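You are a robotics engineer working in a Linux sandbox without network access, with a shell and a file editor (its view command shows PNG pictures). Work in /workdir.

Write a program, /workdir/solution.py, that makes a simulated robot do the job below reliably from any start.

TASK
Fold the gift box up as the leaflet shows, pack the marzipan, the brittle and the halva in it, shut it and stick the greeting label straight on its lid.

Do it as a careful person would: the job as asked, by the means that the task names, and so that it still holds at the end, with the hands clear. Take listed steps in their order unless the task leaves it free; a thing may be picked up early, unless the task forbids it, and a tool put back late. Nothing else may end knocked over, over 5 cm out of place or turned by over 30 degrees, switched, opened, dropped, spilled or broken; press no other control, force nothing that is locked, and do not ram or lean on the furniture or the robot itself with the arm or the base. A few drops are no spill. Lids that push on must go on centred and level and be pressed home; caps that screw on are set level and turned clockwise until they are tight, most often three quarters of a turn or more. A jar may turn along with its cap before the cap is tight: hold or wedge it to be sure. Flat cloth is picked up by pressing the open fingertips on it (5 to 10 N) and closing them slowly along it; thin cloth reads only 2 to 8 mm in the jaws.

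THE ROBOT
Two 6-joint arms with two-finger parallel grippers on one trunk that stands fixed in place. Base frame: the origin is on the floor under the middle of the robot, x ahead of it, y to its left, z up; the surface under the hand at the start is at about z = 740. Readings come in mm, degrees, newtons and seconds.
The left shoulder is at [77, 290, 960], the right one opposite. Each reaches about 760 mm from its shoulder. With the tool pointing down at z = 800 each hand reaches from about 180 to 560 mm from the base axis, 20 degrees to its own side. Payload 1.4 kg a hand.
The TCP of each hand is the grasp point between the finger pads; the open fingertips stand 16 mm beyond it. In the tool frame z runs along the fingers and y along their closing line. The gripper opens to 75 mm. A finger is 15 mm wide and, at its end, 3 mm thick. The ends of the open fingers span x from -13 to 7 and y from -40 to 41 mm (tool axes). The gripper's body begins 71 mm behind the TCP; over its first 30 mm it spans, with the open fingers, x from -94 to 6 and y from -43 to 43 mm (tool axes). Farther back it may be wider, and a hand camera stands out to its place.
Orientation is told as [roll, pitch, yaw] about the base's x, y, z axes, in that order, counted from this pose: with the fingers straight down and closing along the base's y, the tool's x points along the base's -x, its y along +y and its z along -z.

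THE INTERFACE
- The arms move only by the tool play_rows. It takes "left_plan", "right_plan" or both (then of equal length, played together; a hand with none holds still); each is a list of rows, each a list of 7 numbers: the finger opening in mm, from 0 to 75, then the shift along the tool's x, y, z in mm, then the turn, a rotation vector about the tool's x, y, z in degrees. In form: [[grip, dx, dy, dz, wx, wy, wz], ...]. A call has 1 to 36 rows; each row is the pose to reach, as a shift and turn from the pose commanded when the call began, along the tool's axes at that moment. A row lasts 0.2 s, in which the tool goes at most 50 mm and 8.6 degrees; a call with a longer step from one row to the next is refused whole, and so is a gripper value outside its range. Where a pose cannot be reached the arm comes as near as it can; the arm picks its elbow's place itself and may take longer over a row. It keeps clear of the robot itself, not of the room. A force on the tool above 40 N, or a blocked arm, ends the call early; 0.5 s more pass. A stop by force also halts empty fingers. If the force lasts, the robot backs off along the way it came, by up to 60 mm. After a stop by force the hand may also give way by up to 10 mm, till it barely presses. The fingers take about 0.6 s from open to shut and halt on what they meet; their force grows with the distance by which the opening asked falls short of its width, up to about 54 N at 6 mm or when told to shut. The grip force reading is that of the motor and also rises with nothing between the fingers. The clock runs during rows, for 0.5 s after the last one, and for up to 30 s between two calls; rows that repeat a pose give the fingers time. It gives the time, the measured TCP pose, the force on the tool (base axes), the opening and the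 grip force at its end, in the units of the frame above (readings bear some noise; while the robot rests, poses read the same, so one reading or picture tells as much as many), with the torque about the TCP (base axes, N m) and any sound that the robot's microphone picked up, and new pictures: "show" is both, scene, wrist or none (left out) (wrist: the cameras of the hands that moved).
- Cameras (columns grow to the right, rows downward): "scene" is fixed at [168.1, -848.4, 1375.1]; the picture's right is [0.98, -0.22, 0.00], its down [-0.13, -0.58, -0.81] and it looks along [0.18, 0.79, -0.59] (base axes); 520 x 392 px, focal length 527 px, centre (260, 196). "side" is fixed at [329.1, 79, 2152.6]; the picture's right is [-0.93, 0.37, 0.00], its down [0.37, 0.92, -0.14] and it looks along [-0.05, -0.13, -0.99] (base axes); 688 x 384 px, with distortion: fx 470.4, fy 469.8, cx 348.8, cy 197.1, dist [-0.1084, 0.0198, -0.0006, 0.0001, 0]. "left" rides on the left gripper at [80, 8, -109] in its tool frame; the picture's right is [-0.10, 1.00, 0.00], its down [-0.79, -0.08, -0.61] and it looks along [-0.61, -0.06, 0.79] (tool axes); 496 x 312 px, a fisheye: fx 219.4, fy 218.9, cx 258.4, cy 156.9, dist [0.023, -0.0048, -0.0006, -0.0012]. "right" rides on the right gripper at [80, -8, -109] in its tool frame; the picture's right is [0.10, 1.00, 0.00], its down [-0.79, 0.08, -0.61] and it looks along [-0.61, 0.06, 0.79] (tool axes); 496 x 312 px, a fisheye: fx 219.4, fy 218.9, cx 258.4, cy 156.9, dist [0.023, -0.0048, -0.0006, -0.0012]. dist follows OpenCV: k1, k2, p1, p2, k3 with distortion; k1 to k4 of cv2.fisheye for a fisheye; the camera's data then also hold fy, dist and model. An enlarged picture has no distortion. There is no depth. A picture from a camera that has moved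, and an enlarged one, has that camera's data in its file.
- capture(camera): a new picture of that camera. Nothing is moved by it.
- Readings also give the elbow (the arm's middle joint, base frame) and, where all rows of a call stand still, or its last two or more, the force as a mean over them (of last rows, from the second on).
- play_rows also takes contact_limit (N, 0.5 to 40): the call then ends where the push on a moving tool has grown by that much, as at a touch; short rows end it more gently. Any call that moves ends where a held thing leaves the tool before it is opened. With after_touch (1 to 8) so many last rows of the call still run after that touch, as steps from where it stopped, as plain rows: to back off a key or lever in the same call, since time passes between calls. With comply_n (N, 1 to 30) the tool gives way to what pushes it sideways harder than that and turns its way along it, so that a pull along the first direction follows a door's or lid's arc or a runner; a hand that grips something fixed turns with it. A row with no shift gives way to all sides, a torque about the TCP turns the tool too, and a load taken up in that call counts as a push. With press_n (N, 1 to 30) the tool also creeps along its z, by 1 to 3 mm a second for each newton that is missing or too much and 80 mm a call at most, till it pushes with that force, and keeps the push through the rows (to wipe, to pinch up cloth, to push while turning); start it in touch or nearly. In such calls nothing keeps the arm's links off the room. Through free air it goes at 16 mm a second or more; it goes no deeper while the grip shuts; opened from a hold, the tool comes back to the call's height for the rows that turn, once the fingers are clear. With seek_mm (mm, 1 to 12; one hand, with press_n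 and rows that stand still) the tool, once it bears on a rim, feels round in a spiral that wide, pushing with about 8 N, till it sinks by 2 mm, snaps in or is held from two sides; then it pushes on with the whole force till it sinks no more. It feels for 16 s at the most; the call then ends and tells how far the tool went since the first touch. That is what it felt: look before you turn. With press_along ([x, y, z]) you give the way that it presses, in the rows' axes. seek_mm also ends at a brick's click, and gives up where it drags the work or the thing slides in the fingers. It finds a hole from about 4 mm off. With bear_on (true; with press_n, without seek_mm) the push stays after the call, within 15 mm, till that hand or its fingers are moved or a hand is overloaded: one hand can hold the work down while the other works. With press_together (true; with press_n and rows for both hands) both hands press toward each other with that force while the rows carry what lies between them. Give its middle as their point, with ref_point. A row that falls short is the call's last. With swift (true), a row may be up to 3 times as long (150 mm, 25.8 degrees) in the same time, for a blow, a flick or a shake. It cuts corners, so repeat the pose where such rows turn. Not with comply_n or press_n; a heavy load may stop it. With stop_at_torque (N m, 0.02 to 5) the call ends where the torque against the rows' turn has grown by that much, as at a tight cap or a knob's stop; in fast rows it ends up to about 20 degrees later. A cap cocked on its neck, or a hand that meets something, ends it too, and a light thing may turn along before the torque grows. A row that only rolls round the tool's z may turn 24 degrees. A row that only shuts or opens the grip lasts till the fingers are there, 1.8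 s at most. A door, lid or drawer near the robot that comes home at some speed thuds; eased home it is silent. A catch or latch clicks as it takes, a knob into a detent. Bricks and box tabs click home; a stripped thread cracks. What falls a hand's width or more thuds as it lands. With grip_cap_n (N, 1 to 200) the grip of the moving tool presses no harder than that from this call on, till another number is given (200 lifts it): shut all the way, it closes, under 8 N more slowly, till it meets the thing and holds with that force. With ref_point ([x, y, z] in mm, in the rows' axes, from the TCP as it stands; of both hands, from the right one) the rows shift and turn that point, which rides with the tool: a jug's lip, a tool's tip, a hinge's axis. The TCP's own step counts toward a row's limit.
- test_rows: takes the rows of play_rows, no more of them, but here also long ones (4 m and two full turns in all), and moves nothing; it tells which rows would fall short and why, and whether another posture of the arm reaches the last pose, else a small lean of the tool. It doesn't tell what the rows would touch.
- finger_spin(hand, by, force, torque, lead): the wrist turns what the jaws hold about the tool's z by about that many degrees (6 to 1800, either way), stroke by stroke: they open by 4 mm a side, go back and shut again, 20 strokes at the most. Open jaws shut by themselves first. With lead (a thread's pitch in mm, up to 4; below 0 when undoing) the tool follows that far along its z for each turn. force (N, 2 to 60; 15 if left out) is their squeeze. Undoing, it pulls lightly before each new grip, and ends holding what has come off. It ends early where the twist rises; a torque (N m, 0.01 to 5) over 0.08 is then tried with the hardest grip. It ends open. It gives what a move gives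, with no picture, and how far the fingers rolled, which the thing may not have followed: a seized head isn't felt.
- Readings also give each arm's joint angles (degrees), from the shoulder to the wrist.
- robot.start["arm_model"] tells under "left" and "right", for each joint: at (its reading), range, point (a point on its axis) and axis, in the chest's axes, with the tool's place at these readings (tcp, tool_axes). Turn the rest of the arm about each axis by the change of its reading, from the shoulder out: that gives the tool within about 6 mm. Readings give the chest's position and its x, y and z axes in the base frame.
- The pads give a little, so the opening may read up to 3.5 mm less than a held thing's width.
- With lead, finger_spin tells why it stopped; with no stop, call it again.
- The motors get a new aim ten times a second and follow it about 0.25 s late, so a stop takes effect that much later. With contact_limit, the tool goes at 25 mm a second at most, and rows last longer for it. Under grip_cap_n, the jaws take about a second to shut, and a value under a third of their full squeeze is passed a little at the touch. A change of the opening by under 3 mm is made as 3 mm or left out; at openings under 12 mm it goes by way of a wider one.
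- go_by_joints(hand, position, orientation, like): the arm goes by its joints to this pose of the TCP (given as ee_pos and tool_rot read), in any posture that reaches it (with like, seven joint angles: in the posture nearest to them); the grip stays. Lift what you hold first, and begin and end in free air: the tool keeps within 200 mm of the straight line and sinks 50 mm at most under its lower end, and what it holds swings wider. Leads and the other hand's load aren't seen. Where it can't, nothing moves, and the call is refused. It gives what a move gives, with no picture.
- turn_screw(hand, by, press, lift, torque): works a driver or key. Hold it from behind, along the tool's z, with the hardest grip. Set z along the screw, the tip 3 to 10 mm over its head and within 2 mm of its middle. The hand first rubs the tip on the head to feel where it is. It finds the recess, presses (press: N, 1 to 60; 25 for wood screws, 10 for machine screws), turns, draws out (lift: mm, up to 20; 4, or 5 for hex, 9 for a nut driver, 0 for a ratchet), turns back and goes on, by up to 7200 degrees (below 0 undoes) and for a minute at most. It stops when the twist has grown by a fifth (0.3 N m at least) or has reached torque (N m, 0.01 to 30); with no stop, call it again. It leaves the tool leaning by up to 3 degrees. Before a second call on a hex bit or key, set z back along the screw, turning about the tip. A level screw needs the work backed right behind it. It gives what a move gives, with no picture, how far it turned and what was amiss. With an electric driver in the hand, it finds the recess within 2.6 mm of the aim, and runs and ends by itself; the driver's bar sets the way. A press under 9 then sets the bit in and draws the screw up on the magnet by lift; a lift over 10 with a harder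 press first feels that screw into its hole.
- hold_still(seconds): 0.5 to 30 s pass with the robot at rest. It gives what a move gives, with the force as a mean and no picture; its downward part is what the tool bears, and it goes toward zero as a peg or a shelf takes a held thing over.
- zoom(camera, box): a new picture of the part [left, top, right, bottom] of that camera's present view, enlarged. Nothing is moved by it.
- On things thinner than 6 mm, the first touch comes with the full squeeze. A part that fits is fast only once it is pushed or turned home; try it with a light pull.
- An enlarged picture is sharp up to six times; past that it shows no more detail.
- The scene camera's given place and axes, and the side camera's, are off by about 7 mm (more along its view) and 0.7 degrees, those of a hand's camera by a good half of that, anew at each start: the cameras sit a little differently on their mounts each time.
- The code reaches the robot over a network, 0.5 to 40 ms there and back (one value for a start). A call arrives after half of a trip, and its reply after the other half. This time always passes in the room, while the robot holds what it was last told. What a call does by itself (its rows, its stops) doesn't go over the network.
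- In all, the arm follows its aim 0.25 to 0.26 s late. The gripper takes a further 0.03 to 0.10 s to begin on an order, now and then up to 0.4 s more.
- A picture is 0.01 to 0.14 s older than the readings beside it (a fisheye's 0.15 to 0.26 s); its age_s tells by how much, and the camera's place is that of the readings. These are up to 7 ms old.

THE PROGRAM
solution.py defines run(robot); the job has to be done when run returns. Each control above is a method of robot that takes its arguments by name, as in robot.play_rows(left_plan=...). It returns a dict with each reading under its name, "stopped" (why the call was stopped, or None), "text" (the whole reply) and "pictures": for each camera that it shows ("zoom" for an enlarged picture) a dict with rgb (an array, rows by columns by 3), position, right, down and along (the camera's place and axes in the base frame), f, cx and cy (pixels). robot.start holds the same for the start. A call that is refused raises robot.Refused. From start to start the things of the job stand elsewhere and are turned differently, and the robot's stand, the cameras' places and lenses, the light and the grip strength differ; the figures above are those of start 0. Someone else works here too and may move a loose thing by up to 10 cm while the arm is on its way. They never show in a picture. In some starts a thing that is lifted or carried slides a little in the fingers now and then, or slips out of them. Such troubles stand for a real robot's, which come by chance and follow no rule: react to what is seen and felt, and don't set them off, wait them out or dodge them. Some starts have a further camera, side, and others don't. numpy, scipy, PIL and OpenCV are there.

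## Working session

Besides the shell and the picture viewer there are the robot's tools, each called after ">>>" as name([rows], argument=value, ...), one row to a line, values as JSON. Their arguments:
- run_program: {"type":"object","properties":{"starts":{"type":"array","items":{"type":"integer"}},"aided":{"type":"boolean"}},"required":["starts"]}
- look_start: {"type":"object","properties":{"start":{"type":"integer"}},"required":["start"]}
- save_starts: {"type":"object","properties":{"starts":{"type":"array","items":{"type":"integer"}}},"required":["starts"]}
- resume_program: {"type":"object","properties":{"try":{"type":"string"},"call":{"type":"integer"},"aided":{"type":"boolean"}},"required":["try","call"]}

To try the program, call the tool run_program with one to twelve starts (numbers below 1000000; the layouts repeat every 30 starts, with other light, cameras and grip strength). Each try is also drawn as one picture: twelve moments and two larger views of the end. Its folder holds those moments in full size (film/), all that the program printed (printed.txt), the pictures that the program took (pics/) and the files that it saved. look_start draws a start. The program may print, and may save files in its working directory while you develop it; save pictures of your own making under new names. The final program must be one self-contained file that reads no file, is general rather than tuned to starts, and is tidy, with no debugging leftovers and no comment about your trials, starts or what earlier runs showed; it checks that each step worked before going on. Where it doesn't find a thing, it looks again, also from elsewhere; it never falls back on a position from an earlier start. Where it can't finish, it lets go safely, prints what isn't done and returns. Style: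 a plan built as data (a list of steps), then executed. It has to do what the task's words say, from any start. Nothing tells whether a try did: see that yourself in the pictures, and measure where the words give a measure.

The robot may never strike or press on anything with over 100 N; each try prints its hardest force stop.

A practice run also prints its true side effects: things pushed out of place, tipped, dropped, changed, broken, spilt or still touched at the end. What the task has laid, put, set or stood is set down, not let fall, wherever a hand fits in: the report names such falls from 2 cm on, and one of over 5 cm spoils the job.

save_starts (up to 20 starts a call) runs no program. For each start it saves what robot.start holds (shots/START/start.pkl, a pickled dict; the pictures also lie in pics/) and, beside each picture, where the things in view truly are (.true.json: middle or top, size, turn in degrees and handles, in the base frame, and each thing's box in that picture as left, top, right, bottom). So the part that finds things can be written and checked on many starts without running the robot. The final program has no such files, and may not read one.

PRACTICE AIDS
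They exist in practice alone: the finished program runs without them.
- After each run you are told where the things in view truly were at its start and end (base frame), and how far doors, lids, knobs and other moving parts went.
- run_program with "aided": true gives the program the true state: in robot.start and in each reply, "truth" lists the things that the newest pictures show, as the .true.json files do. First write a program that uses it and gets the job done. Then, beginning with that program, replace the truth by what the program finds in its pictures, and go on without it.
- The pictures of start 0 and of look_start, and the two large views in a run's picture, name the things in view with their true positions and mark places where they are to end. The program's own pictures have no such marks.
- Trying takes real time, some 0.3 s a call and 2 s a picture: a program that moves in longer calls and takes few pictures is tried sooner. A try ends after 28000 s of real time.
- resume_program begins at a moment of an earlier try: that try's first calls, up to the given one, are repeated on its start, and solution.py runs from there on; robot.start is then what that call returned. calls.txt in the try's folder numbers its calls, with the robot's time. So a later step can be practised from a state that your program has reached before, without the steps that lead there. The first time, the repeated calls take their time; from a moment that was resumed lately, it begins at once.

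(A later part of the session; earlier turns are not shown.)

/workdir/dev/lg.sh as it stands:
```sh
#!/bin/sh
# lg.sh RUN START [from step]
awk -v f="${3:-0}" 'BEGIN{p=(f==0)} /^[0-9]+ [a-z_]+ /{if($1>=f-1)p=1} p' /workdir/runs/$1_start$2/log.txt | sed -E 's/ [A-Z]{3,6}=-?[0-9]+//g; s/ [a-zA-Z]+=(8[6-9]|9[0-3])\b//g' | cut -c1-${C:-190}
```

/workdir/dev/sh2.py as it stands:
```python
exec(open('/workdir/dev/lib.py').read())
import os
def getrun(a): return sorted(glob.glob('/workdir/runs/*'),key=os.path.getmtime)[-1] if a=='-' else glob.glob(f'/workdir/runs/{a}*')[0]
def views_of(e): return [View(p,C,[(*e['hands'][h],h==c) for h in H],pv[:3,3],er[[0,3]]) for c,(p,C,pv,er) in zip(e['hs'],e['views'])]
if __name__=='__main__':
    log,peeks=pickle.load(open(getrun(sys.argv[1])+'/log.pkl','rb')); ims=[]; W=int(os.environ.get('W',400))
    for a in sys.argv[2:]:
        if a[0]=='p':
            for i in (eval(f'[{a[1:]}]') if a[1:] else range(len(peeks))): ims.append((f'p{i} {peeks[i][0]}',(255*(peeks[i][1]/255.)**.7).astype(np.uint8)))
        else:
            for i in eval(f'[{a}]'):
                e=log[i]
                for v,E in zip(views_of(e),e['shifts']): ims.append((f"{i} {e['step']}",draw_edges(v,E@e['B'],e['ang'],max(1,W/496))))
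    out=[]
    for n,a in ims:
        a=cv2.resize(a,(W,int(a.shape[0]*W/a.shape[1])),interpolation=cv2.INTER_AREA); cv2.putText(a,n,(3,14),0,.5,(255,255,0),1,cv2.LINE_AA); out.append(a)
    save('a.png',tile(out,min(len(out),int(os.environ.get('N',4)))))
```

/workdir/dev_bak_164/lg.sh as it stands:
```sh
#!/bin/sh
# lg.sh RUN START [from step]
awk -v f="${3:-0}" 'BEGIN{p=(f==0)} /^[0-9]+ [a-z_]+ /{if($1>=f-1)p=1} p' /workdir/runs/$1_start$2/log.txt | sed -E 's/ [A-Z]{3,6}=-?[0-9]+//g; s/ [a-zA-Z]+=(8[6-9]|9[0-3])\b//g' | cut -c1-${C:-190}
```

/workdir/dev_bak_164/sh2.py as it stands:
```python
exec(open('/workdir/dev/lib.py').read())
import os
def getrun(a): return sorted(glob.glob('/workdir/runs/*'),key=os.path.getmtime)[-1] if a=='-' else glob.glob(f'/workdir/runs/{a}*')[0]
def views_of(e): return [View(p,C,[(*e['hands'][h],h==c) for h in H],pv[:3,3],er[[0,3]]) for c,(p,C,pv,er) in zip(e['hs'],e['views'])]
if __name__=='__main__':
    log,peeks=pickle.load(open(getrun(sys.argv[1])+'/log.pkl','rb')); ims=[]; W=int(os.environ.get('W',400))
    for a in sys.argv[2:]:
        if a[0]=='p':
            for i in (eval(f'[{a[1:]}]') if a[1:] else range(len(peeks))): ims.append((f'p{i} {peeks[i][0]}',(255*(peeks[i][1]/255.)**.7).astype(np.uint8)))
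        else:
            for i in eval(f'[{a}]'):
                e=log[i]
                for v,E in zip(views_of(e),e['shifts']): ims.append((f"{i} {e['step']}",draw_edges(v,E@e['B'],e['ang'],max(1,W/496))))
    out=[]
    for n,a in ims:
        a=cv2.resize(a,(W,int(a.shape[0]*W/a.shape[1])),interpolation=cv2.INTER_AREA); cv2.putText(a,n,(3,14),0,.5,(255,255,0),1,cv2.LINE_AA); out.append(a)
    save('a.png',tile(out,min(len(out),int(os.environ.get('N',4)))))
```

View /workdir/v/b.png

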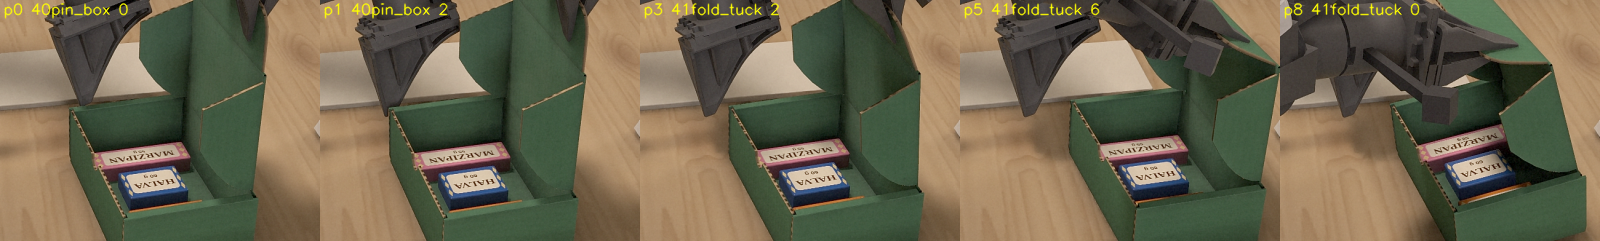

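```bash
cd /workdir && cat dev/pack.py dev/bars.py dev/nav.py; C=170 dev/lg.sh 174 5 17 | grep -v "^   hold\|^to \|HEARD" | head -70
```

```text
SLOT=dict(marzipan=(56,-13),brittle=(-51,13),halva=(5,0))
SWEET_GRIP=12; CAMERA=(80,0,-109)
class Pack(Sides):
    def refit(s,v,name,least):
        """Looks for a sweet in a picture, first where it was last seen. Returns how far it is from there."""
        old=s.sweets[name]
        def fit(T):
            T,share,shown=fit_block(v,name,T,(12,12,5,.01,.01,10)); return T@planar(0,0,180*(T[:3,0]@old[:3,0]<0)),share*shown
        T,score=fit(old)
        if score<.6:
            other,_=find_block(v,name,BOARD_Z-3,(old[0,3]-180,old[0,3]+180),(old[1,3]-180,old[1,3]+180))
            if other is not None: T,score=max((T,score),fit(other),key=lambda f:f[1])
        if least<.5: print('   spot',name,f'{score:.2f}',ints(T[:3,3]-old[:3,3]),'e',ints(s.bot.err('left')))
        if score<least: return np.inf
        s.sweets[name]=T; return np.linalg.norm(T[:2,3]-old[:2,3])+np.linalg.norm(logR(T[:3,:3]@old[:3,:3].T))
    def spot(s,name):
        """Looks for a sweet and its neighbours with the left hand's camera. Returns how far it is from where it was last seen."""
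        v=s.view('left')
        return {n:s.refit(v,n,.42 if n==name else .6) for n in s.sweets}[name]
    def finger_room(s,name,turn,width):
        """How far from a sweet's two sides the fingers may come down without meeting its neighbours."""
        x,y,_=tf(inv(s.sweets[name]@planar(0,0,turn)),np.vstack([(np.full(3,1e4))]+[rectangle(T,*SIZE[n][:2]) for n,T in s.sweets.items() if n!=name])).T
        return np.array([np.clip(((side*y)[(np.abs(x)<34)&(side*y>0)].min(initial=99)-width/2-6)/2,1,14) for side in (1,-1)])
    def sweet_grip(s,name):
        """The best way for the left hand to take a sweet, in the sweet's frame; the width between the jaws; their opening; and whether it can be packed so."""
        options=[]; size=SIZE[name]; place=s.sweets[name]
        for turn,pitch in product((0,180,90,270)[:4 if size[0]<OPEN-12 else 2],(-32,-22,-42,-10,2,14)):
            width=size[turn%180==0]; room=np.minimum(s.finger_room(name,turn,width),(OPEN-width)/2)
            for lean in (0,-7,7,-13,13):
                G=planar(0,0,turn)@at([-4,(room[0]-room[1])/2,3.5+abs(lean)*.25],hand('left',lean,pitch)); T=place@G; fit=turn%180==0 and pitch<-20
                strain=s.strain('left',T,up(T,60))+2*max(0,min(165-tf(T,CAMERA)[0],440-tf(T,CAMERA)[1]))+1.5*max(0,48-s.posture('left',T)[0][2])
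                cost=1.5*abs(lean)+abs(pitch+32)*.4+strain+3*max(0,25-s.room([up(T,40)],60)[0])+25*(not fit)+turn%180/6+12*max(0,5-room.min())
                options.append((cost,len(options),G,width,width+room.sum(),fit))
                if strain<1: break
        return min(options)[2:]
    def shut(s,h,force):
        """Closes the jaws with no more than this force, and waits till they have come to rest."""
        s.move(hold=2,kw=dict(grip_cap_n=force),**{h:(s.arm[h].goal,0)})
        for _ in range(8):
            gap=s.arm[h].gap; s.bot.take(s.robot.hold_still(seconds=.5))
            if gap-s.arm[h].gap<.4: break
    def trimmed(s,h,T):
        """The pose to ask for so as to get to T, given how the hand now lies off its aim."""
        return T_(np.eye(3),-np.clip(s.bot.err(h),-7,7))@T
    def reach(s,h,T,aim=None):
        """Goes to a pose by way of this aim, and again if the hand comes to rest too far from it. Returns whether it got there."""
        for goal in (T if aim is None else aim,T,T):
            s.move(mm=10,hold=2,**{h:goal}); miss=tf(s.arm[h].pose(),TIP)-tf(T,TIP); print('   reach',ints(miss))
            if np.linalg.norm(miss)<(9 if aim is None else 6): return True
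        return np.linalg.norm(miss)<9
    def grasp(s,name):
        """Takes a sweet up from where it lies. Returns whether it can be packed as it is held."""
        h='left'
        for _ in range(6):
            G,width,gap,fit=s.sweet_grip(name); s.travel(h,up(s.sweets[name]@G,80),gap); off=s.spot(name)
            if off==np.inf: s.sweets|=s.hunt(name)
            if off>40: continue
            G,width,gap,fit=s.sweet_grip(name); s.travel(h,up(s.sweets[name]@G,60),gap); s.reach(h,up(s.sweets[name]@G,38))
            if s.spot(name)<10 and s.reach(h,s.sweets[name]@G,s.trimmed(h,s.sweets[name]@G)): break
            s.move(**{h:up(s.arm[h].goal,40)})
        else: raise Trouble('the hand does not get to the %s'%name)
        T=s.arm[h].goal; s.move(hold=1,**{h:(T,min(gap,width+14))}); s.shut(h,SWEET_GRIP); print('   gap',s.arm[h].gap,ints(R2rpy(G[:3,:3])),fit,round(gap))
        s.expect(abs(s.arm[h].gap-width)<5,'the %s is not in the jaws'%name)
        held=inv(s.arm[h].pose())@s.sweets.pop(name); middle=tf(held,[0,0,SIZE[name][2]/2])*[1,0,1]
        across=held[:3,np.argmax(np.abs(held[1,:3]))]; square=rv(np.degrees(np.cross(across,[0,np.sign(across[1]),0])))
        s.bot.carrying[h]=name,at(middle,square@held[:3,:3],[0,0,SIZE[name][2]/2]); s.move(mm=12,**{h:up(T,35)})
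        return fit
    def lower(s,h,T):
        """Sets the carried sweet down, the hand going straight down to this pose."""
        s.move(mm=12,hold=2,**{h:up(T,70)}); T=s.trimmed(h,T)
        s.move(mm=12,**{h:[up(T,60),up(T,14)]}); s.move(mm=5,hold=2,**{h:(T,0,[0,0,-1])}); _,held=s.bot.carrying.pop(h); s.wait(.5)
        return s.arm[h].pose()@held
    def pick(s,name):
        """Takes a sweet. One that lies awkwardly is first laid beside the box, and taken again from there."""
        h='left'
        if h in s.bot.carrying or s.grasp(name): return
        held=s.bot.carrying[h][1]; T=min((s.frame[h]@planar(-15,182,turn,-HALF_T)@inv(held) for turn in (0,180)),key=lambda T:s.strain(h,T))
        s.travel(h,up(T,80),0,[slab(held,*SIZE[name][:2])],mm=25); T=s.lower(h,T); s.sweets[name]=planar(*T[:2,3],yaw_of(T),TABLE); s.release(h); s.grasp(name)
    def check_load(s):
        """Feels whether a carried sweet is still in the jaws. If not, it is to be sought below the hand."""
        for h,(name,held) in list(s.bot.carrying.items()):
            s.shut(h,SWEET_GRIP); T=s.arm[h].pose()@held
            if s.arm[h].gap<SIZE[name][1]-6: s.sweets[name]=planar(*T[:2,3],yaw_of(T),BOARD_Z); s.bot.carrying.clear()
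    def release(s,h):
        T=s.arm[h].goal; s.move(hold=3,kw=dict(grip_cap_n=200),**{h:(T,min(OPEN,s.arm[h].gap+8))}); s.move(mm=15,hold=2,**{h:[back_off(T,25),up(back_off(T,60),50)]})
    def pack(s,name):
        h='left'; length,width,height=SIZE[name]; y,lean=SLOT[name]; held=s.bot.carrying[h][1]
        if name=='halva': y=(s.packed['marzipan']-SIZE['marzipan'][1]/2+s.packed['brittle']+SIZE['brittle'][1]/2)/2
        def seat(held):
            R=hand(h,lean,-32); foot=tf(T_(R,[0,0,0])@held,corners((-length/2,-width/2,0),(length/2,width/2,0)))
            T=T_(R,[5,y,HALF_T]-np.r_[foot.mean(0)[:2],foot[:,2].min()]); T[0,3]-=max(0,tf(T,TIP)[0]-4)
            return T
        s.travel(h,s.frame[h]@planar(-25,0,0,100)@seat(held),0,[slab(held,length,width)],mm=25); s.look(h)
        s.expect(abs(s.arm[h].gap-width)<5,'the %s has slipped out'%name)
        T,share,shown=fit_block(s.view(h),name,s.arm[h].pose()@held,(4,1,3,.5,4,2),(10,6,4,3)); print('   in hand',f'{share:.2f}',ints((inv(s.arm[h].pose()@held)@T)[:3,3]),ints(logR((inv(s.arm[h].pose()@held)@T)[:3,:3])))
        if share>.55: held=inv(s.arm[h].pose())@T
        T=s.frame[h]@seat(held); s.bot.carrying[h]=name,held; s.move(mm=12,**{h:up(T,95)})
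        s.packed[name]=(inv(s.frame[h])@s.lower(h,T))[1,3]; s.release(h); s.lies(name)
SIZE=dict(marzipan=(100,32,18),brittle=(75,42,17),halva=(60,46,18),label=(85,60,.2))
SWEETS=('marzipan','brittle','halva')
BOARD_Z=748.; LABEL_Z=815.
def colour_of(v,name):
    """How much each pixel looks like this thing, from 0 to 1."""
    r,g,b=np.log(v.smooth+6).transpose(2,0,1); red,blue=r-g,b-g
    if name=='label': return b/.8
    fit=dict(halva=(blue-red-.05)/.3,marzipan=np.minimum(red+blue-.08,red-.15)/.3,brittle=np.minimum(red-blue-.8,.45-red-blue)/.35)[name]
    return np.clip(fit,0,1)
def cuboid_edges(size):
    """Points on the edges of a block that stands on the origin, each with the normals of its two faces."""
    rows=[]; half=np.array(size)/2
    for along,a,b in (np.roll(np.eye(3),k,0) for k in range(3)):
        for n,m in ((a,b),(a,-b),(-a,b),(-a,-b)):
            rows+=[((n+m+t*along)*half+[0,0,half[2]],n,m,along) for t in np.linspace(-.85,.85,int(half@along/2))]
    return np.array(rows).transpose(1,0,2)
def fit_block(v,name,T,spread=(12,12,.01,.01,.01,10),reaches=(14,8,4,3)):
    """Moves a block onto its outline in the picture. Returns its pose, the share of the outline that fits, and the share in view."""
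    P,A,B,D=cuboid_edges(SIZE[name]); colour=colour_of(v,name); x=np.zeros(6)
    for reach in reaches:
        G=T@delta(x); sight=tf(inv(G),v.eye)-P; rim=((sight*A).sum(1)>0)!=((sight*B).sum(1)>0)
        u=v.px(tf(G,P)); n=(v.px(tf(G,P+D))-u)[:,::-1]*[1,-1]; n/=np.linalg.norm(n,axis=1)[:,None]+1e-9
        n*=np.sign(((v.px(tf(G,P+A+B))-u)*n).sum(1))[:,None]; use=rim&(sample(v.free,u[:,None])[:,0]>.99)
        if use.sum()<12: return G,0,0
        t=np.arange(-reach-3,reach+3.1,.5); line=u[use,None]+t[None,:,None]*n[use,None]; c,rgb=(np.nan_to_num(sample(m,line)) for m in (colour,v.smooth))
        step=np.linalg.norm(rgb[:,4:-8]-rgb[:,8:-4],axis=2); step/=np.linalg.norm(rgb[:,2:-10]+rgb[:,10:-2],axis=2)/2+20
        inside=np.clip(2*(np.max([c[:,:-12],c[:,2:-10],c[:,4:-8]],0)-c[:,12:]),0,1)
        off,top=peak(5*step*inside*np.exp(-.5*(t[6:-6]/reach)**2),t[6:-6]); goal=u[use]+off[:,None]*n[use]
        x,r,_=robust_fit(lambda x:((v.px(tf(T@delta(x),P[use]))-goal)*n[use]).sum(1)*(top>.15),x,max(.7,reach/4),2,2/np.array(spread))
    return T@delta(x),np.mean((top>.15)&(np.abs(r)<1.5)),use.sum()/rim.sum()
def find_block(v,name,z,x=(150,800),y=(-150,620)):
    """The likeliest pose of a thing that lies at this height, and how well it fits."""
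    length,width,height=SIZE[name]; grid=np.stack(np.meshgrid(np.arange(*x,2.),np.arange(*y,2.),z+height),-1)[:,:,0]
    ahead=(grid-v.eye)@v.C[:3,2]>.2*np.linalg.norm(grid-v.eye,axis=2)
    mask=(np.nan_to_num(sample(colour_of(v,name)*v.free,v.px(grid)))*ahead>.45).astype(np.uint8); found=[(None,0)]
    for outline in cv2.findContours(cv2.morphologyEx(mask,cv2.MORPH_CLOSE,np.ones((7,7))),cv2.RETR_EXTERNAL,cv2.CHAIN_APPROX_SIMPLE)[0]:
        centre,(a,b),turn=cv2.minAreaRect(outline*2)
        if .4<a*b/length/width<3:
            for yaw in (turn,turn+90):
                T,share,shown=fit_block(v,name,planar(centre[0]+x[0],centre[1]+y[0],yaw,z),(25,25,.01,.01,.01,20),(20,14,8,4,3)); found.append((T,share*shown))
    return max(found,key=lambda f:f[1])
def find_label(v):
    """The likeliest pose of the bright label on its dark feeder, and how well it fits."""
    x,y=np.meshgrid(np.arange(150,800,4.),np.arange(-720,0,4.)); grid=np.stack([x,y,0*x+LABEL_Z],-1); u=v.px(grid)
    shown=((grid-v.eye)@v.C[:3,2]>.2*np.linalg.norm(grid-v.eye,axis=2))&(sample(v.free,u)>.9); shown=shown.astype(np.float32)
    light=np.nan_to_num(sample(np.log(v.smooth.mean(2)+10),u))*shown; a,b=np.meshgrid(*[np.arange(-124,125,4.)]*2); best=(-1,)
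    def mean(image,mask): return cv2.filter2D(image,-1,(mask/mask.sum()).astype(np.float32),borderType=cv2.BORDER_CONSTANT)
    for yaw in range(-60,61,10):
        si,co=sincos(yaw); along,across=co*a+si*b,np.abs(co*b-si*a)
        label=(np.abs(along)<39)&(across<27); feeder=(along>-14)&(along<92)&(across<53)&((along>47)|(across>34))
        seen=[mean(shown,m)+1e-3 for m in (label,feeder)]; level=[mean(light,m)/n for m,n in zip((label,feeder),seen)]
        rough=[np.sqrt(np.maximum(0,mean(light**2,m)/n-l**2)) for m,n,l in zip((label,feeder),seen,level)]
        score=(level[0]-level[1]-rough[0]-rough[1])*seen[0]*seen[1]; k=np.argmax(score)
        best=max(best,(score.flat[k],x.flat[k],y.flat[k],yaw))
    T,share,shown=fit_block(v,'label',planar(*best[1:],LABEL_Z),reaches=(8,5,3,3))
    return T,share*shown*np.clip(best[0]/.15,0,1)
@lru_cache
def hand_cloud(gap):
    pairs=[(part[:,None]+part[None]).reshape(-1,3)/2 for part in hand_parts(gap)]
    wrist=[(-44+60*c,60*si,z) for si,c in zip(*sincos(np.arange(0,360,45))) for z in (-165,-220)]
    return np.unique(np.vstack(pairs+[wrist,np.linspace((0,0,-125),(70,0,-122),4)]).round(),axis=0)
def slab(T,length,width): return tf(T,[(x,y,0) for x in np.linspace(-length/2,length/2,int(length/18)+2) for y in np.linspace(-width/2,width/2,int(width/18)+2)])
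class Travel(Core):
    def blocks(s):
        """The tops of the label, its feeder and the sweets, as far as they have been found: pose, length and width."""
        feeder=[] if s.label is None else [(s.label@planar(40,0,0),120,118),(s.label,85,60)]
        return feeder+[(up(T,SIZE[n][2]),*SIZE[n][:2]) for n,T in s.sweets.items()]
    def obstacles(s):
        """Points on top of everything that stands on the table."""
        F=stack(s.B,s.ang)
        return np.vstack([carry(F,RIM[::5],RIM_PANEL[::5]),carry(F,INNER,INNER_PANEL)]+[slab(*block) for block in s.blocks()])
    def room(s,poses,gap,load=()):
        """The least clearance of the hand, and of what it carries, in these poses."""
        tops=s.obstacles(); cloud=np.vstack([hand_cloud(gap),*load]); least=[]
        for T in poses:
            P=tf(T,cloud); P=P[P[:,2]<tops[:,2].max()+40]; near=tops[np.linalg.norm(tops[:,:2]-T[:2,3],axis=1)<300]
            d=P[:,None]-near; d[...,2]=np.maximum(d[...,2],0)
            least.append(min(np.sqrt((d*d).sum(2).min(initial=1600)),(P[:,2]-TABLE+15).min(initial=40)))
        return np.array(least)
    def posture(s,h,T):
        a=s.arm[h]; bearing=np.degrees(np.arctan2(S[h]*T[1,3]-300,T[0,3]-60))
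        return min((a.K.ik(T,[15-bearing,45,75,50,90,roll],50,3.5) for roll in (-50,50)),key=lambda t:t[1])
    def strain(s,h,*poses):
        """A cost for poses that lie beyond the arm's reach, or close to the robot's body, the label feeder or the sweets."""
        costs=[]
        for T in poses:
            q,miss=s.posture(h,T); near=99
            for top,*size in s.blocks():
                P=tf(inv(top)@T,hand_cloud(0)); near=min(near,np.c_[np.abs(P[:,:2])-np.divide(size,2),P[:,2]].max(1).min())
            costs.append(25*miss+2*max(0,18-body_room(T))+4*max(0,q[2]-145)+5*max(0,10-near))
        return max(costs)
    def in_reach(s,h,T):
        return h+' hand would fall short' not in s.robot.test_rows(**{h+'_plan':[as_row(s.arm[h].cmd,T,0)]})
    def travel(s,h,goal,grip=None,load=(),mm=35):
        """Goes to a pose by the lowest way that is clear of the things on the table, turning the joints evenly."""
        a=s.arm[h]; grip=a.grip if grip is None else grip; ways=[]
        def raised(T,z): return up(T,max(0,z-tf(T,TIP)[2]))
        for z in (0,830,880,930,1010):
            for beside in ([],[s.B@at([-50,S[h]*240,95],hand(h,0,-20))]):
                stops=[a.goal]+[raised(T,z) for T in [a.goal]+beside+[goal]]+[goal]; qs=[s.posture(h,T)[0] for T in stops]
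                way=[a.K.fk(q) for p,n in zip(qs,qs[1:]) for q in np.linspace(p,n,int(np.abs(n-p).max()/5)+2)[1:] if np.abs(n-p).max()>.1]
                room=s.room([a.goal]+way+[goal],max(grip,a.gap),load); ends=np.minimum(np.linalg.norm([T[:3,3]-a.goal[:3,3] for T in [a.goal]+way+[goal]],axis=1)/4+room[0],
                     np.linalg.norm([T[:3,3]-goal[:3,3] for T in [a.goal]+way+[goal]],axis=1)/4+room[-1])
                ways.append(((room-np.minimum(22,.7*ends)).min(),way))
                if ways[-1][0]>=0: break
            if ways[-1][0]>=0: break
        margin,way=max(ways,key=lambda w:w[0])
        if margin<0: print('   tight way',h,round(margin))
        s.move(mm=mm,deg=8,hold=2,**{h:[(T,grip) for T in way[:-1]+[goal]]})
LOOKOUTS=dict(left=[(400,310,910),(400,430,900),(400,200,900),(530,330,890),(290,330,900)],right=[(430,-420,960),(430,-500,960),(430,-320,960),(500,-450,930),(350,-450,960)])
class Finding(Travel):
    def hunt(s,*names):
        """Looks over the table from one place after another till it has seen these things. Returns their poses."""
        found={n:(None,0) for n in names}; sought={h:[n for n in names if (n=='label')==(h=='right')] for h in H}
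        for k in range(5):
            hs=[h for h in H if any(found[n][1]<.65 for n in sought[h])]; goals={h:at(LOOKOUTS[h][k],hand(h,0,-15,70)) for h in hs}
            if s.label is None and hs:
                s.move(mm=35,deg=7,hold=2,**{h:[(up(s.arm[h].goal,max(0,930-s.arm[h].goal[2,3])),OPEN),(goals[h],OPEN)] for h in hs})
            for h in hs:
                if s.label is not None: s.travel(h,goals[h],OPEN)
                v=s.view(h)
                for n in sought[h]:
                    found[n]=max(found[n],find_label(v) if n=='label' else find_block(v,n,BOARD_Z-2,(150,800),(-150,560)),key=lambda f:f[1])
            if hs: print('   found',*[f'{n}={score:.2f}' for n,(_,score) in found.items()])
        for n,(_,score) in found.items(): s.expect(score>.4,'the %s is not to be found'%n)
        return {n:T for n,(T,_) in found.items()}
    def find_things(s):
        s.sweets=s.hunt(*SIZE); s.label=s.sweets.pop('label')
        places=np.array([T[:2,3] for T in s.sweets.values()]); row=np.linalg.svd(places-places.mean(0))[2][0]
        s.board=planar(*places.mean(0),np.degrees(np.arctan2(row[1],row[0])),BOARD_Z); s.check_things()
16 lift_side right @ 195 384,39,-19,0 back=68 front=82 innerR=9 outerR=44 topR=12
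17 hold_back_wall left @ 200 383,41,-17,0 innerR=9 topR=12
   press 17 6 0,5,15 4,12,6 15.4
   press 13 8 -0,3,16 3,11,6 14.1
   press 9.5 8 0,2,17 3,10,6 10.8
   HITCH stopped in row 2 (right hand): the force on the tool passed its limit at 40 N (the reading 370,-57,764 F-0,0,1 F0,0,3
roll the right side over the ears: stopped in row 2 (right hand): the force on the tool passed its limit at 40 N (the readings are from after the stop); the commanded pos
  look#34 lr 992 0.74 d12,-3,-0 innerR=97(64)
19 recover @ 217 348,23,-17,0 earBR=84 innerR=64 outerR=51 topR=39
  look#35 l 564 0.84 d15,-4,-0 innerR=97(64)
20 hold_back_wall left @ 221 347,23,-15,0 front=83
   press 17 6 -3,4,14 0,10,0 16.6
21 roll_side right @ 224 352,28,-13,0 innerR=98 topR=82
22 lock_side right @ 230 353,20,-14,0 innerR=99 topR=80
   to 372,-40,0
  look#38 r 350 0.58 d8,2,-1
23 slide_box left @ 242 361,-36,0,0 innerR=99 topR=80
24 hold_side_wall right @ 246 360,-38,1,0 innerR=100 topR=81
25 lift_side left @ 255 361,-40,0,1 innerL=8 innerR=100 topL=18 topR=80
26 hold_side_wall right @ 255 361,-40,0,1 innerL=8 innerR=100 topL=18 topR=80
   HITCH stopped in row 6 (left hand): the held thing left the tool; the commanded pose is now the  377,51,763 F-1,1,1 F-1,0,1
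   press 17 6 -4,2,11 4,-6,6 17.4
27 roll_side left @ 259 363,-43,-1,0 innerR=100 topR=80
28 lock_side left @ 265 360,-40,0,0 innerR=100 topR=80
   to 372,-20,5
29 slide_box lid @ 277 357,-19,6,0 innerR=100 topR=79
30 park right @ 278 357,-19,6,0
   spot marzipan 0.95 8,13,-2 e -1,0,3
   reach -2,0,3
   spot marzipan 0.97 -0,-0,-0 e -2,0,3
   reach -2,-2,6
   reach -2,-2,6
   reach -2,-3,7
   gap 32.9 7,2,0 False 60
   spot marzipan 0.97 2,-2,-6 e -1,2,2
   reach -3,2,0
   spot marzipan 0.89 1,-2,-2 e -3,2,0
   HITCH stopped in row 6 (left hand): the force on the tool passed its limit at 40 N (the readings 328,149,753 F-1,-1,3 F-0,-0,-1
pack the marzipan: stopped in row 6 (left hand): the force on the tool passed its limit at 40 N (the readings are from after the stop); the commanded pose is now the meas
32 recover @ 313 361,-27,3,0 innerR=100 topR=79
   to 372,-50,5
33 slide_box lid @ 325 359,-52,5,0 innerR=100 topR=79
34 park right @ 326 359,-52,5,0
   spot marzipan 0.97 -2,3,2 e -2,2,-1
   reach -2,3,-2
   spot marzipan 0.93 -0,-0,2 e -2,3,-2
   HITCH stopped in row 6 (left hand): the force on the tool passed its limit at 40 N (the readings 325,148,758 F-0,1,2 F0,1,-0
pack the marzipan: stopped in row 6 (left hand): the force on the tool passed its limit at 40 N (the readings are from after the stop); the commanded pose is now the meas
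36 recover @ 342 359,-52,5,0 innerR=100 topR=79
   to 372,-40,5
37 slide_box lid @ 354 360,-39,5,0 innerR=100 topR=79
38 park right @ 355 360,-39,5,0
   spot marzipan 0.97 -1,0,-1 e -2,0,-1
   reach -3,2,-2
   spot marzipan 0.93 0,-1,1 e -3,2,-2
   HITCH stopped in row 6 (left hand): the force on the tool passed its limit at 40 N (the readings 325,149,757 F-1,0,3 F0,-0,-0
pack the marzipan: stopped in row 6 (left hand): the force on the tool passed its limit at 40 N (the readings are from after the stop); the commanded pose is now the meas
40 recover @ 371 360,-39,5,0 innerR=100 topR=79
GIVEUP 40recover it has been tried 3 times
```

```bash
cd /workdir && grep "HITCH\|HEARD" runs/174_start5/log.txt | tail -5; W=400 N=4 python3 dev/sh2.py 174_start5 p; cp v/a.png v/b.png; C=170 dev/lg.sh 174 9 6 | grep -v "^   hold\|^to \|HEARD" | head -40;  C=170 dev/lg.sh 174 4 6 | grep -v "^   hold\|^to \|HEARD" | grep -B4 -A3 "recover"; cat dev/fold.py
```

```text
   HEARD 258 click, click
   HITCH stopped in row 6 (left hand): the held thing left the tool; the commanded pose is now the  377,51,763 F-1,1,1 F-1,0,1
   HITCH stopped in row 6 (left hand): the force on the tool passed its limit at 40 N (the readings 328,149,753 F-1,-1,3 F-0,-0,-1
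   HITCH stopped in row 6 (left hand): the force on the tool passed its limit at 40 N (the readings 325,148,758 F-0,1,2 F0,1,-0
   HITCH stopped in row 6 (left hand): the force on the tool passed its limit at 40 N (the readings 325,149,757 F-1,0,3 F0,-0,-0
5 raise_back @ 57 399,-111,-5,0 earBL=60 earBR=57
6 crease_back @ 73 402,-110,-8,0 earBL=14 earBR=6
   HITCH stopped in row 15 (right hand): the arm was blocked; the commanded pose is now the measure 333,-223,799 F-1,2,2 F2,0,-0
fold the front wall up: stopped in row 15 (right hand): the arm was blocked; the commanded pose is now the measured one
8 recover @ 101 405,-111,-7,0 earBL=14 earBR=6 earFR=30
9 lift_front @ 101 405,-111,-7,0 earBL=14 earBR=6 earFR=30
10 raise_front @ 114 413,-107,-10,0 back=75 earBR=6 earFR=30 front=50
11 flatten_front_ears @ 127 414,-107,-10,0  back=75 earBL=14 front=41
   insist 8 7,-1,2 -2,-1,10
   insist 8 7,-1,3 -2,-0,12
12 crease_front @ 140 416,-109,-9,0 earBL=14 earBR=6 earFL=-23 earFR=-17
13 crease_ear right F @ 152 416,-109,-9,0  back=74 earBL=13 earFL=-23 front=84
14 crease_ear right B @ 164 416,-109,-9,0 back=71 earBL=13 earFL=-22
15 crease_ear left F @ 178 416,-109,-9,0 back=71 front=84
16 crease_ear left B @ 190 417,-109,-9,0 back=71 front=84
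17 crease_ear left B @ 202 417,-108,-9,0 back=71 front=84
18 crease_ear left B @ 214 417,-108,-9,0 back=71 front=84
GIVEUP 18crease_ear it has been tried 3 times
6 crease_back @ 75 423,-109,-6,0 earBL=15 earBR=7
   HITCH stopped in row 15 (right hand): the arm was blocked; the commanded pose is now the measure 349,-219,799 F0,0,-0 F6,-1,0
fold the front wall up: stopped in row 15 (right hand): the arm was blocked; the commanded pose is now the measured one
unreachable right [ 371.3 -280.8  899. ] [29.8 36.8 -7.4] [-11.7  42.7  79.6  84.5  61.    2.1] 3.4300416577283825
8 recover @ 103 431,-114,0,0 earBL=15 earFR=30
9 lift_front @ 103 431,-114,0,0 earBL=15 earFR=30
10 raise_front @ 116 436,-111,-2,0 back=75 earBR=7 earFR=30 front=50
11 flatten_front_ears @ 129 437,-112,-2,0  back=75 earBL=15 front=43
--
22 slide_box left @ 252 416,-143,10,0 earFL=85
23 hold_side_wall right @ 256 416,-144,10,0
   HITCH stopped in row 6 (left hand): the held thing left the tool; the commanded pose is now the  367,11,821 F-1,0,-0 F-1,-1,2
lift the left side flap: the side flap did not rise
25 recover @ 275 414,-149,9,0 earFL=85 innerL=32
26 slide_box left @ 275 414,-149,9,0 earFL=85 innerL=32
27 hold_side_wall right @ 279 413,-148,10,1
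28 lift_side left @ 286 412,-149,10,1 innerL=22 topL=4
EAR_REACH=472; EAR_SPAN=56.8
class Fold(Placing):
    def pads(s,way,**k):
        """Moves both outer finger pads alike beside the back ears; way: (y, z, squeeze, press). Returns where the pads are in the box frame."""
        pad={h:[1,S[h]*OPEN/2,15] for h in H}
        s.follow({h:[(at([88,S[h]*y,z+s.floor[h]],hand(h,14),pad[h]),OPEN,[0,-S[h]*f,-fz]) for y,z,f,fz in way] for h in H},**k)
        return {h:tf(inv(s.frame[h])@s.arm[h].pose(),pad[h]) for h in H}
    def prise_back_ears(s):
        """Lifts the back ears off the table by squeezing their edges between the hands' pads."""
        edge=YEAR+EAR_SPAN; s.floor={h:0 for h in H}
        s.aim(OPEN,**{h:[at([88,S[h]*(edge+12),z],hand(h,14),[1,S[h]*OPEN/2,15]) for z in (90,28)] for h in H})
        p=s.pads([(edge+12,12,0,0),(edge+12,-1.5,0,0),(edge+12,-1.5,0,4)],hold=1); s.floor={h:p[h][2]+1.5 for h in H}
        if min(s.ang['earBL'],s.ang['earBR'])>10: return s.pads([(edge+12,20,0,0)],hold=2)
        s.pads([(edge-2,-1.5,0,4),(edge-2,-1.5,9,4)],mm=5,hold=1)
        arc=[(YEAR+EAR_SPAN*sincos(a)[1]-2,EAR_SPAN*sincos(a)[0]-3,9*(1-a/70),0) for a in (6,12,20,30,40)]
        s.pads([(edge-2,-1.5,9,0)]+arc,mm=5,hold=10); s.pads([(arc[-1][0]+4,arc[-1][1]-6,0,0),(edge+12,20,0,0)],mm=12,hold=2)
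        s.ang.update(earBL=16,earBR=16); s.look(*H,scan=dict(earBL=(0,40),earBR=(0,40)))
    def ear_grip(s,h,wall,ear=58,slant=38,out=32,along=38,side=0,end='back'):
        """The tool's pose (box frame) with an ear between the pads, the fingers slanted in the ear's plane."""
        u,w=np.array([0,S[h],0.]),np.array([1,0,0.]); sign=1 if end=='back' else -1; si,co=sincos(sign*slant); name='ear'+end[0].upper()+LR[h]
        return frames({end:wall,name:ear})[name]@at([sign*(XW+along),S[h]*(YEAR+out),side],axes(-(co*u+si*w),si*u-co*w),[1,0,15])
    def flat_place(s):
        """The nearest place for the flat blank where both hands reach its back ears and have room there; None if it lies there."""
        now=np.array([*s.B[:2,3],yaw_of(s.B)]); shifts=np.array([(x,y,a) for x in range(-120,41,10) for y in range(-120,121,10) for a in range(-30,31,5)])
        places=now+shifts; far=places[:,0]+300*sincos(places[:,2])[1]+65*np.abs(sincos(places[:,2])[0]); still=np.flatnonzero(~shifts.any(1))[0]
        cost=np.linalg.norm(shifts*[1,1,3],axis=1)*.3+4*np.maximum(0,np.where(shifts.any(1),16,3)-s.clearance(places,ROOM['flat']))
        cost+=5*np.maximum(0,far-max(far[still],545))+5*np.maximum(0,s.least_x-20-places[:,0])
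        for h in H:
            ear=places[:,:2]+np.c_[np.cross([0,0,1],np.c_[sincos(places[:,2])[::-1]+(0*far,)])[:,:2]]*S[h]*140+np.c_[sincos(places[:,2])[::-1]]*90
            cost+=5*np.maximum(0,np.linalg.norm(ear-[60,S[h]*300],axis=1)-EAR_REACH-14*~shifts.any(1))
        best=np.argmin(cost)
        return None if best==still else planar(*places[best],CARD_Z)
    def drag_grip(s,h,place):
        """The easiest way (box frame) for a hand's fingertips to bear on the blank, both where it lies and at this place."""
        options=[(abs(pitch)+abs(x-10)*.1+abs(yaw-60)*.05,at([x,S[h]*100,HALF_T],Rz(-yaw_of(s.B@interp(np.eye(4),inv(s.B)@place,.5)))@hand(h,12,pitch,yaw)))
                 for x in (-35,10,50) for pitch in (0,-15) for yaw in (0,30,60,90)]
        return min(options,key=lambda o:o[0]+s.strain(h,s.B@o[1],s.B@up(o[1],70),place@o[1]))[1]
    def drag_blank(s):
        """Draws the flat blank, under the fingertips of both hands, to where its back wall can be raised."""
        for _ in range(3):
            s.survey(); place=s.flat_place()
            if place is None: return
            print('   drag to',ints([*place[:2,3],yaw_of(place)]))
            pad={h:s.drag_grip(h,place) for h in H}; way=inv(s.B)@place; s.aim(**{h:[up(pad[h],70),up(pad[h],25)] for h in H})
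            def pull(h):
                d=(s.frame[h]@way@pad[h]-s.frame[h]@pad[h])[:3,3]; return d/max(10,np.linalg.norm(d))*4-[0,0,5]
            s.move(mm=8,hold=2,**{h:[(s.frame[h]@pad[h],0),(s.frame[h]@pad[h],0,[0,0,-5])] for h in H})
            s.move(mm=200,deg=90,hold=2,**{h:[(s.frame[h]@interp(np.eye(4),way,t)@pad[h],0,pull(h)) for t in np.linspace(0,1,24)] for h in H})
            s.shift_box(place); s.follow({h:[(pad[h],0),(up(pad[h],50),0)] for h in H})
    def haul(s,grip,walls,place):
        """Takes both hands through their grips at these wall angles while they slide the box to a place. The box is then taken to lie where they really got."""
        way=inv(s.B)@place; shares=np.linspace(0,1,len(walls))
        s.follow({h:[(interp(np.eye(4),way,t)@up(grip(h,a),-1.5),0) for a,t in zip(walls,shares)] for h in H},hold=2)
        meant,got=(np.array([tf(T,TIP)[:2] for T in poses]) for poses in ([a.goal for a in s.arm.values()],[a.pose() for a in s.arm.values()]))
        turn=np.degrees(np.angle(complex(*(got[0]-got[1]))/complex(*(meant[0]-meant[1]))))
        s.shift_box(planar(*got.mean(0),turn)@planar(*-meant.mean(0),0)@place); s.follow({h:[(up(grip(h,walls[-1]),-1.5),0)] for h in H},hold=2)
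    def raise_back(s):
        """Takes the back wall by both ears, stands it up and carries the blank to the working place by it."""
        place=s.best_place('walls',390,415,lambda B:min(s.clamp_strain(h,B) for h in H)); place=s.B if place is None else place; print('   to',ints([*place[:2,3],yaw_of(place)]))
        s.pads([(YEAR+63,4,0,0)]+[(YEAR+EAR_SPAN*sincos(a)[1],EAR_SPAN*sincos(a)[0]-15,0,0) for a in (22,30,40,50,58)],mm=8,hold=1)
        def first(h,wall,out=32): return s.ear_grip(h,wall,58,0,out,28)
        s.follow({h:[(first(h,0,38),14),(first(h,0),14),(first(h,0),0)] for h in H},hold=2); s.gripping('an ear',*H)
        s.haul(first,(8,16,24,32,40,48),interp(s.B,place,.8))
        for h in H:
            s.follow({h:[(first(h,48),16)]+[(s.ear_grip(h,48),gap) for gap in (16,16,0)]},hold=2); s.gripping('an ear',h)
        s.haul(s.ear_grip,np.linspace(48,86,6),place)
        if apart(s.B,place)@[1,2]>12: s.haul(s.ear_grip,(86,86,86),place@interp(np.eye(4),inv(s.B)@place,.7))
        s.ang.update(back=86,earBL=58,earBR=58)
    def clamp(s,h,wall,out=33,along=40,side=0):
        """The tool's pose (box frame) that holds a back ear flat in the plane of its wall."""
        return s.ear_grip(h,wall,0,62,out,along,side)@planar(0,0,180)
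    def clamp_strain(s,h,B): return s.strain(h,B@s.clamp(h,86,62,55,18),B@s.clamp(h,86),B@s.clamp(h,143))
    def crease_back(s):
        """One hand clamps its ear flat, the other pushes the other ear flat; then the first folds the wall far over, so that it stays upright."""
        def aside(h,y=180,z=110): return at([0,S[h]*y,z],hand(h,28,-10,-10))
        def release(h):
            s.holding={OTHER[h]}; s.ang['earB'+LR[h]]=34
            s.follow({h:[(s.ear_grip(h,86),26),(s.ear_grip(h,86),26),(s.ear_grip(h,86,out=70,along=70),26),(aside(h),OPEN)]},mm=20,deg=7,hold=3)
            s.look(h,scan={'back':(60,100),'earB'+LR[h]:(15,60)},moved=(15,15,5))
        h=min(H,key=lambda h:s.clamp_strain(h,s.B)); o=OTHER[h]; flat=partial(s.clamp,h); print('to',h)
        release(h); wall=s.ang['back']; s.ang['earB'+LR[h]]=2
        s.follow({h:[(flat(wall,75,85,18),OPEN),(flat(wall,62,55,18),OPEN),(flat(wall,33,34,16),OPEN)]},mm=14,deg=7,hold=1)
        s.follow({h:[(flat(wall,33,34,16*t),max(10,OPEN*t)) for t in (.7,.4,.1,0)]+[(flat(wall),10),(flat(wall),0)]},mm=8,hold=3); s.gripping('the ear',h)
        release(o); ear='earB'+LR[o]; way=s.stroke(o,ear,[(s.ang[ear]+22,8,-36,90),(-4,8,-36,90)],(XW+28,S[o]*(YEAR+40)),1)
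        s.follow({o:[(up(way[0][0],70),0)]},mm=25,deg=7); s.follow({o:[way[0][:2]]+way}); s.wait(5)
        s.follow({o:[way[0][:2],(up(way[0][0],70),0),(inv(s.B)@s.home_pose(o,(-20,250,160)),0)]},mm=25,deg=7)
        s.follow({h:[(flat(a),0) for a in (95,105,115,125,135,143)]},hold=1); s.wait(8)
        s.follow({h:[(flat(a),0) for a in (130,115,100,87)]+[(flat(87),60),(flat(87,side=12),60),(flat(87,70,80,12),60),(aside(h,z=140),OPEN)]},mm=15,deg=7)
        s.holding=set(); s.ang.update(back=80,earBL=8,earBR=8); s.survey(back=(0,100),earBL=(0,60),earBR=(0,60),lid=(0,40))
    def pin_pose(s,h): return at((28,S[h]*45,HALF_T),Rz(S[h]*24)@hand(h,41,0,90))
    def pin_base(s,h):
        """Pins the base where the front wall can be folded far over it."""
        T=s.pin_pose(h); s.hold(h,tf(T,TIP),T[:3,:3],15,20)
    def prise_front_ear(s,h):
        """Bends a front ear up a little by its edge, then gets a finger's pad well under that edge and swings the ear up."""
        def pad(out,z,f=0,fz=0,lean=14): return at([-90,S[h]*(YEAR+out),z],hand(h,lean,10),[1,S[h]*20,15]),40,[0,-S[h]*f,-fz]
        def edge(a,below,f=0,lean=14): return pad(EAR_SPAN*sincos(a)[1]-2-below*lean/80,floor+EAR_SPAN*sincos(a)[0]-below,f,0,lean)
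        beside=EAR_SPAN+12; start=s.ang['earF'+LR[h]]; s.aim(40,**{h:[pad(beside,110)[0],pad(beside,30)[0]]})
        s.follow({h:[pad(beside,12),pad(beside,-1.5),pad(beside,-1.5,0,4)]},hold=1); floor=max(-3,tf(inv(s.frame[h])@s.arm[h].pose(),[1,S[h]*20,15])[2])
        s.expect(floor<8,'the finger does not get down beside the ear')
        if start<12:
            way=[pad(EAR_SPAN-2,floor,f,fz) for f,fz in ((0,4),(7,4),(7,4),(7,0))]+[edge(a,1,7*(1-a/70)) for a in (6,12,20,30,40)]
            s.follow({h:way+way[-1:]*10+[pad(50,floor+28),pad(beside,floor+20),pad(beside,floor+3)]},mm=6); start=16
        s.follow({h:[pad(EAR_SPAN+6,floor+3)]+[edge(a,max(14,EAR_SPAN*sincos(start)[0]-3),1.5,np.interp(a,(20,58),(14,30))) for a in np.linspace(start+6,58,5)]},mm=8,hold=1)
    def lift_front(s):
        """Prises a front ear up and raises the front wall by it, while the other hand pins the card."""
        def grip(h,slant,wall=0,out=33): return s.ear_grip(h,wall,58,slant,out,40,end='front')
        def cost(h,slant): return s.strain(h,s.B@grip(h,slant),s.B@grip(h,slant,45+.7*slant))-slant-3*s.ang['earF'+LR[h]]
        if s.ang['front']>14: return
        h,slant=min(product(H,(10,5,0,-5,-10)),key=lambda choice:cost(*choice)); o=OTHER[h]; ear='earF'+LR[h]; top=47+.7*slant; print('to',h,slant)
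        s.hold(o,(-88,S[o]*45,HALF_T),hand(o,26,0,90),15,30); s.prise_front_ear(h)
        s.follow({h:[(grip(h,slant,0,out),gap) for out,gap in ((38,26),(33,18),(33,18),(33,0))]},hold=2); s.gripping('the ear',h)
        s.ang[ear]=58; s.holding.add(h); s.pin_base(o); s.holding={o}
        s.follow({h:[(grip(h,slant,a),0,2*frames({'front':a})['front'][:3,2]*a/top) for a in np.linspace(0,top,8)]},hold=1); s.wait(6); T=grip(h,slant,25)
        s.follow({h:[(grip(h,slant,36),0),(T,0),(T,30),(T,30),(back_off(T,45),30),(up(back_off(T,60),40),30)]},mm=15,deg=7)
        s.ang.update({'front':24,ear:32}); s.survey(front=(0,45),**{ear:(0,50)}); s.expect(s.ang['front']>14,'the front wall did not rise')
    def flatten_front_ears(s):
        """Presses a bent front ear flat again; else it would catch on the table when its wall is folded over."""
        for h in sorted(H,key=lambda h:h in s.holding):
            ear='earF'+LR[h]
            if s.ang[ear]<17: continue
            if s.holding!={OTHER[h]}: s.let_go(h); s.pin_base(OTHER[h])
            way=s.stroke(h,ear,[(s.ang[ear]+18,4,8,0),(-10,10,8,0)],(-XW-20,S[h]*(YEAR+42)),1); first=way[0][0]
            s.aim(**{h:[up(first,80),up(first,25)]}); s.follow({h:way}); s.wait(6)
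            s.follow({h:[(first,0),(up(first,70),0)]},mm=20); s.ang[ear]=10; s.survey(front=(10,70),**{ear:(-15,40)})
    def push_front(s,top):
        """Gets a fingertip under the front wall and pushes the wall over to this angle, bearing upward so that the edge cannot jam."""
        def cost(h): return s.strain(h,s.B@at((-130,S[h]*26,5),hand(h,14,-20,90)))+s.strain(OTHER[h],s.B@s.pin_pose(OTHER[h]))+25*(h in s.holding)
        h=min(H,key=cost); o=OTHER[h]; start=s.ang['front']; print('to',h)
        if s.holding!={o}: s.let_go(h); s.home(h); s.pin_base(o)
        keys=np.array([[np.interp(a,FRONT_KEYS[0],row) for row in FRONT_KEYS] for a in (start,*[a for a in FRONT_KEYS[0] if start+8<a<top-3],top)])
        way=s.stroke(h,'front',keys[:,:4],[(-XW-r,S[h]*(44 if top>100 else 27)) for r in keys[:,4]]); way=[(up(T,max(0,5-tf(T,TIP)[2])),0,force*(1+1.5/(np.linalg.norm(force)+.1))) for T,_,force in way]
        ready=planar(-14,0,0)@way[0][0]; s.aim(**{h:[up(ready,90),up(ready,30)]})
        jam=len(way)-3 if top>100 else None; s.follow({h:[(ready,0)]*2+way[:jam and jam+1]},mm=8,hold=2)
        if jam: s.insist(h,*way[jam]); s.follow({h:way[jam:]},mm=8,hold=2)
        there=not jam or s.insist(h,*way[-1]); s.wait(10 if jam else 2)
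        back=[w[:2] for w in way[::-2] if tf(w[0],TIP)[0]>-85]; leave=[((-106,45,50),20),((-115,55,75),20),((-100,90,120),20)]
        s.follow({h:back+[(at(np.multiply(p,[1,S[h],1]),hand(h,lean,-16,85)),0) for p,lean in leave]},mm=18)
        return there
    def raise_front(s):
        """Pushes the front wall upright once, which leaves it high enough for its ears to be flattened."""
        if s.ang['front']>38 or max(s.ang['earFL'],s.ang['earFR'])<17: return
        s.push_front(100); s.ang.update(front=48); s.survey(front=(0,100)); s.expect(s.ang['front']>35,'the front wall slipped off the finger')
    def crease_front(s):
        """Pushes the front wall far over, so that it stays upright."""
        for _ in range(2):
            there=s.push_front(153); s.ang.update(front=85 if there else 75,earFL=-8,earFR=-8); s.let_go(*s.holding); s.survey(front=(0,100),earFL=(-33,45),earFR=(-33,45))
            if s.ang['front']>81: break
    def crease_ear(s,h,wall):
        """Swings an ear far in, stroking it downward so that its wall stays upright. A finger of the other hand keeps the wall from tipping inward."""
        ear='ear'+wall+LR[h]; sign=1 if wall=='B' else -1; keys=EAR_KEYS[wall]; spots=[(sign*(XW+z),S[h]*(YEAR+r)) for z,r in ((28,31),(30,35),(23,38),(10,41))]
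        if h in s.holding: s.let_go(h); s.home(h)
        s.hold(OTHER[h],(sign*5,-S[h]*45,HALF_T),hand(OTHER[h],25,0,90),14,OPEN)
        way=s.stroke(h,ear,[(min(s.ang[ear],8)-15,*keys[0][1:])]+keys[1:],spots); first=way[0][0]
        if wall=='B':
            s.aim(**{h:[at((10,S[h]*190,z),hand(h,45,-15)) for z in (120,75)]}); way=[(at((82,S[h]*172,54),hand(h,45,-4)),0)]+way
        else: s.aim(**{h:[back_off(first,90),back_off(first,45)]})
        s.follow({h:way}); s.wait(6)
        leave=s.stroke(h,ear,[keys[3],keys[2],(62,*keys[2][1:])],[spots[3],spots[3],spots[2]])
        s.follow({h:[w[:2] for w in leave]+[(back_off(leave[-1][0],80),0)]},mm=18)
        s.ang[ear]=80; s.survey(**{ear:(0,100)})
EAR_KEYS=dict(F=[(0,14,-18,90),(45,22,-18,70),(95,40,-10,35),(147,48,-6,20)],B=[(0,45,0,0),(45,48,-6,0),(95,48,-24,0),(149,42,-44,0)])
# The front wall's angle, the pushing hand's lean, pitch and yaw, and its fingertip's distance from the hinge.
FRONT_KEYS=np.transpose([(15,14,-20,90,52),(45,14,-26,90,53),(78,16,-26,90,54),(100,30,-20,76,50),(118,38,-15,50,50),(136,39,-15,32,50),(146,40,-15,22,47),(160,40,-15,22,46)])
```

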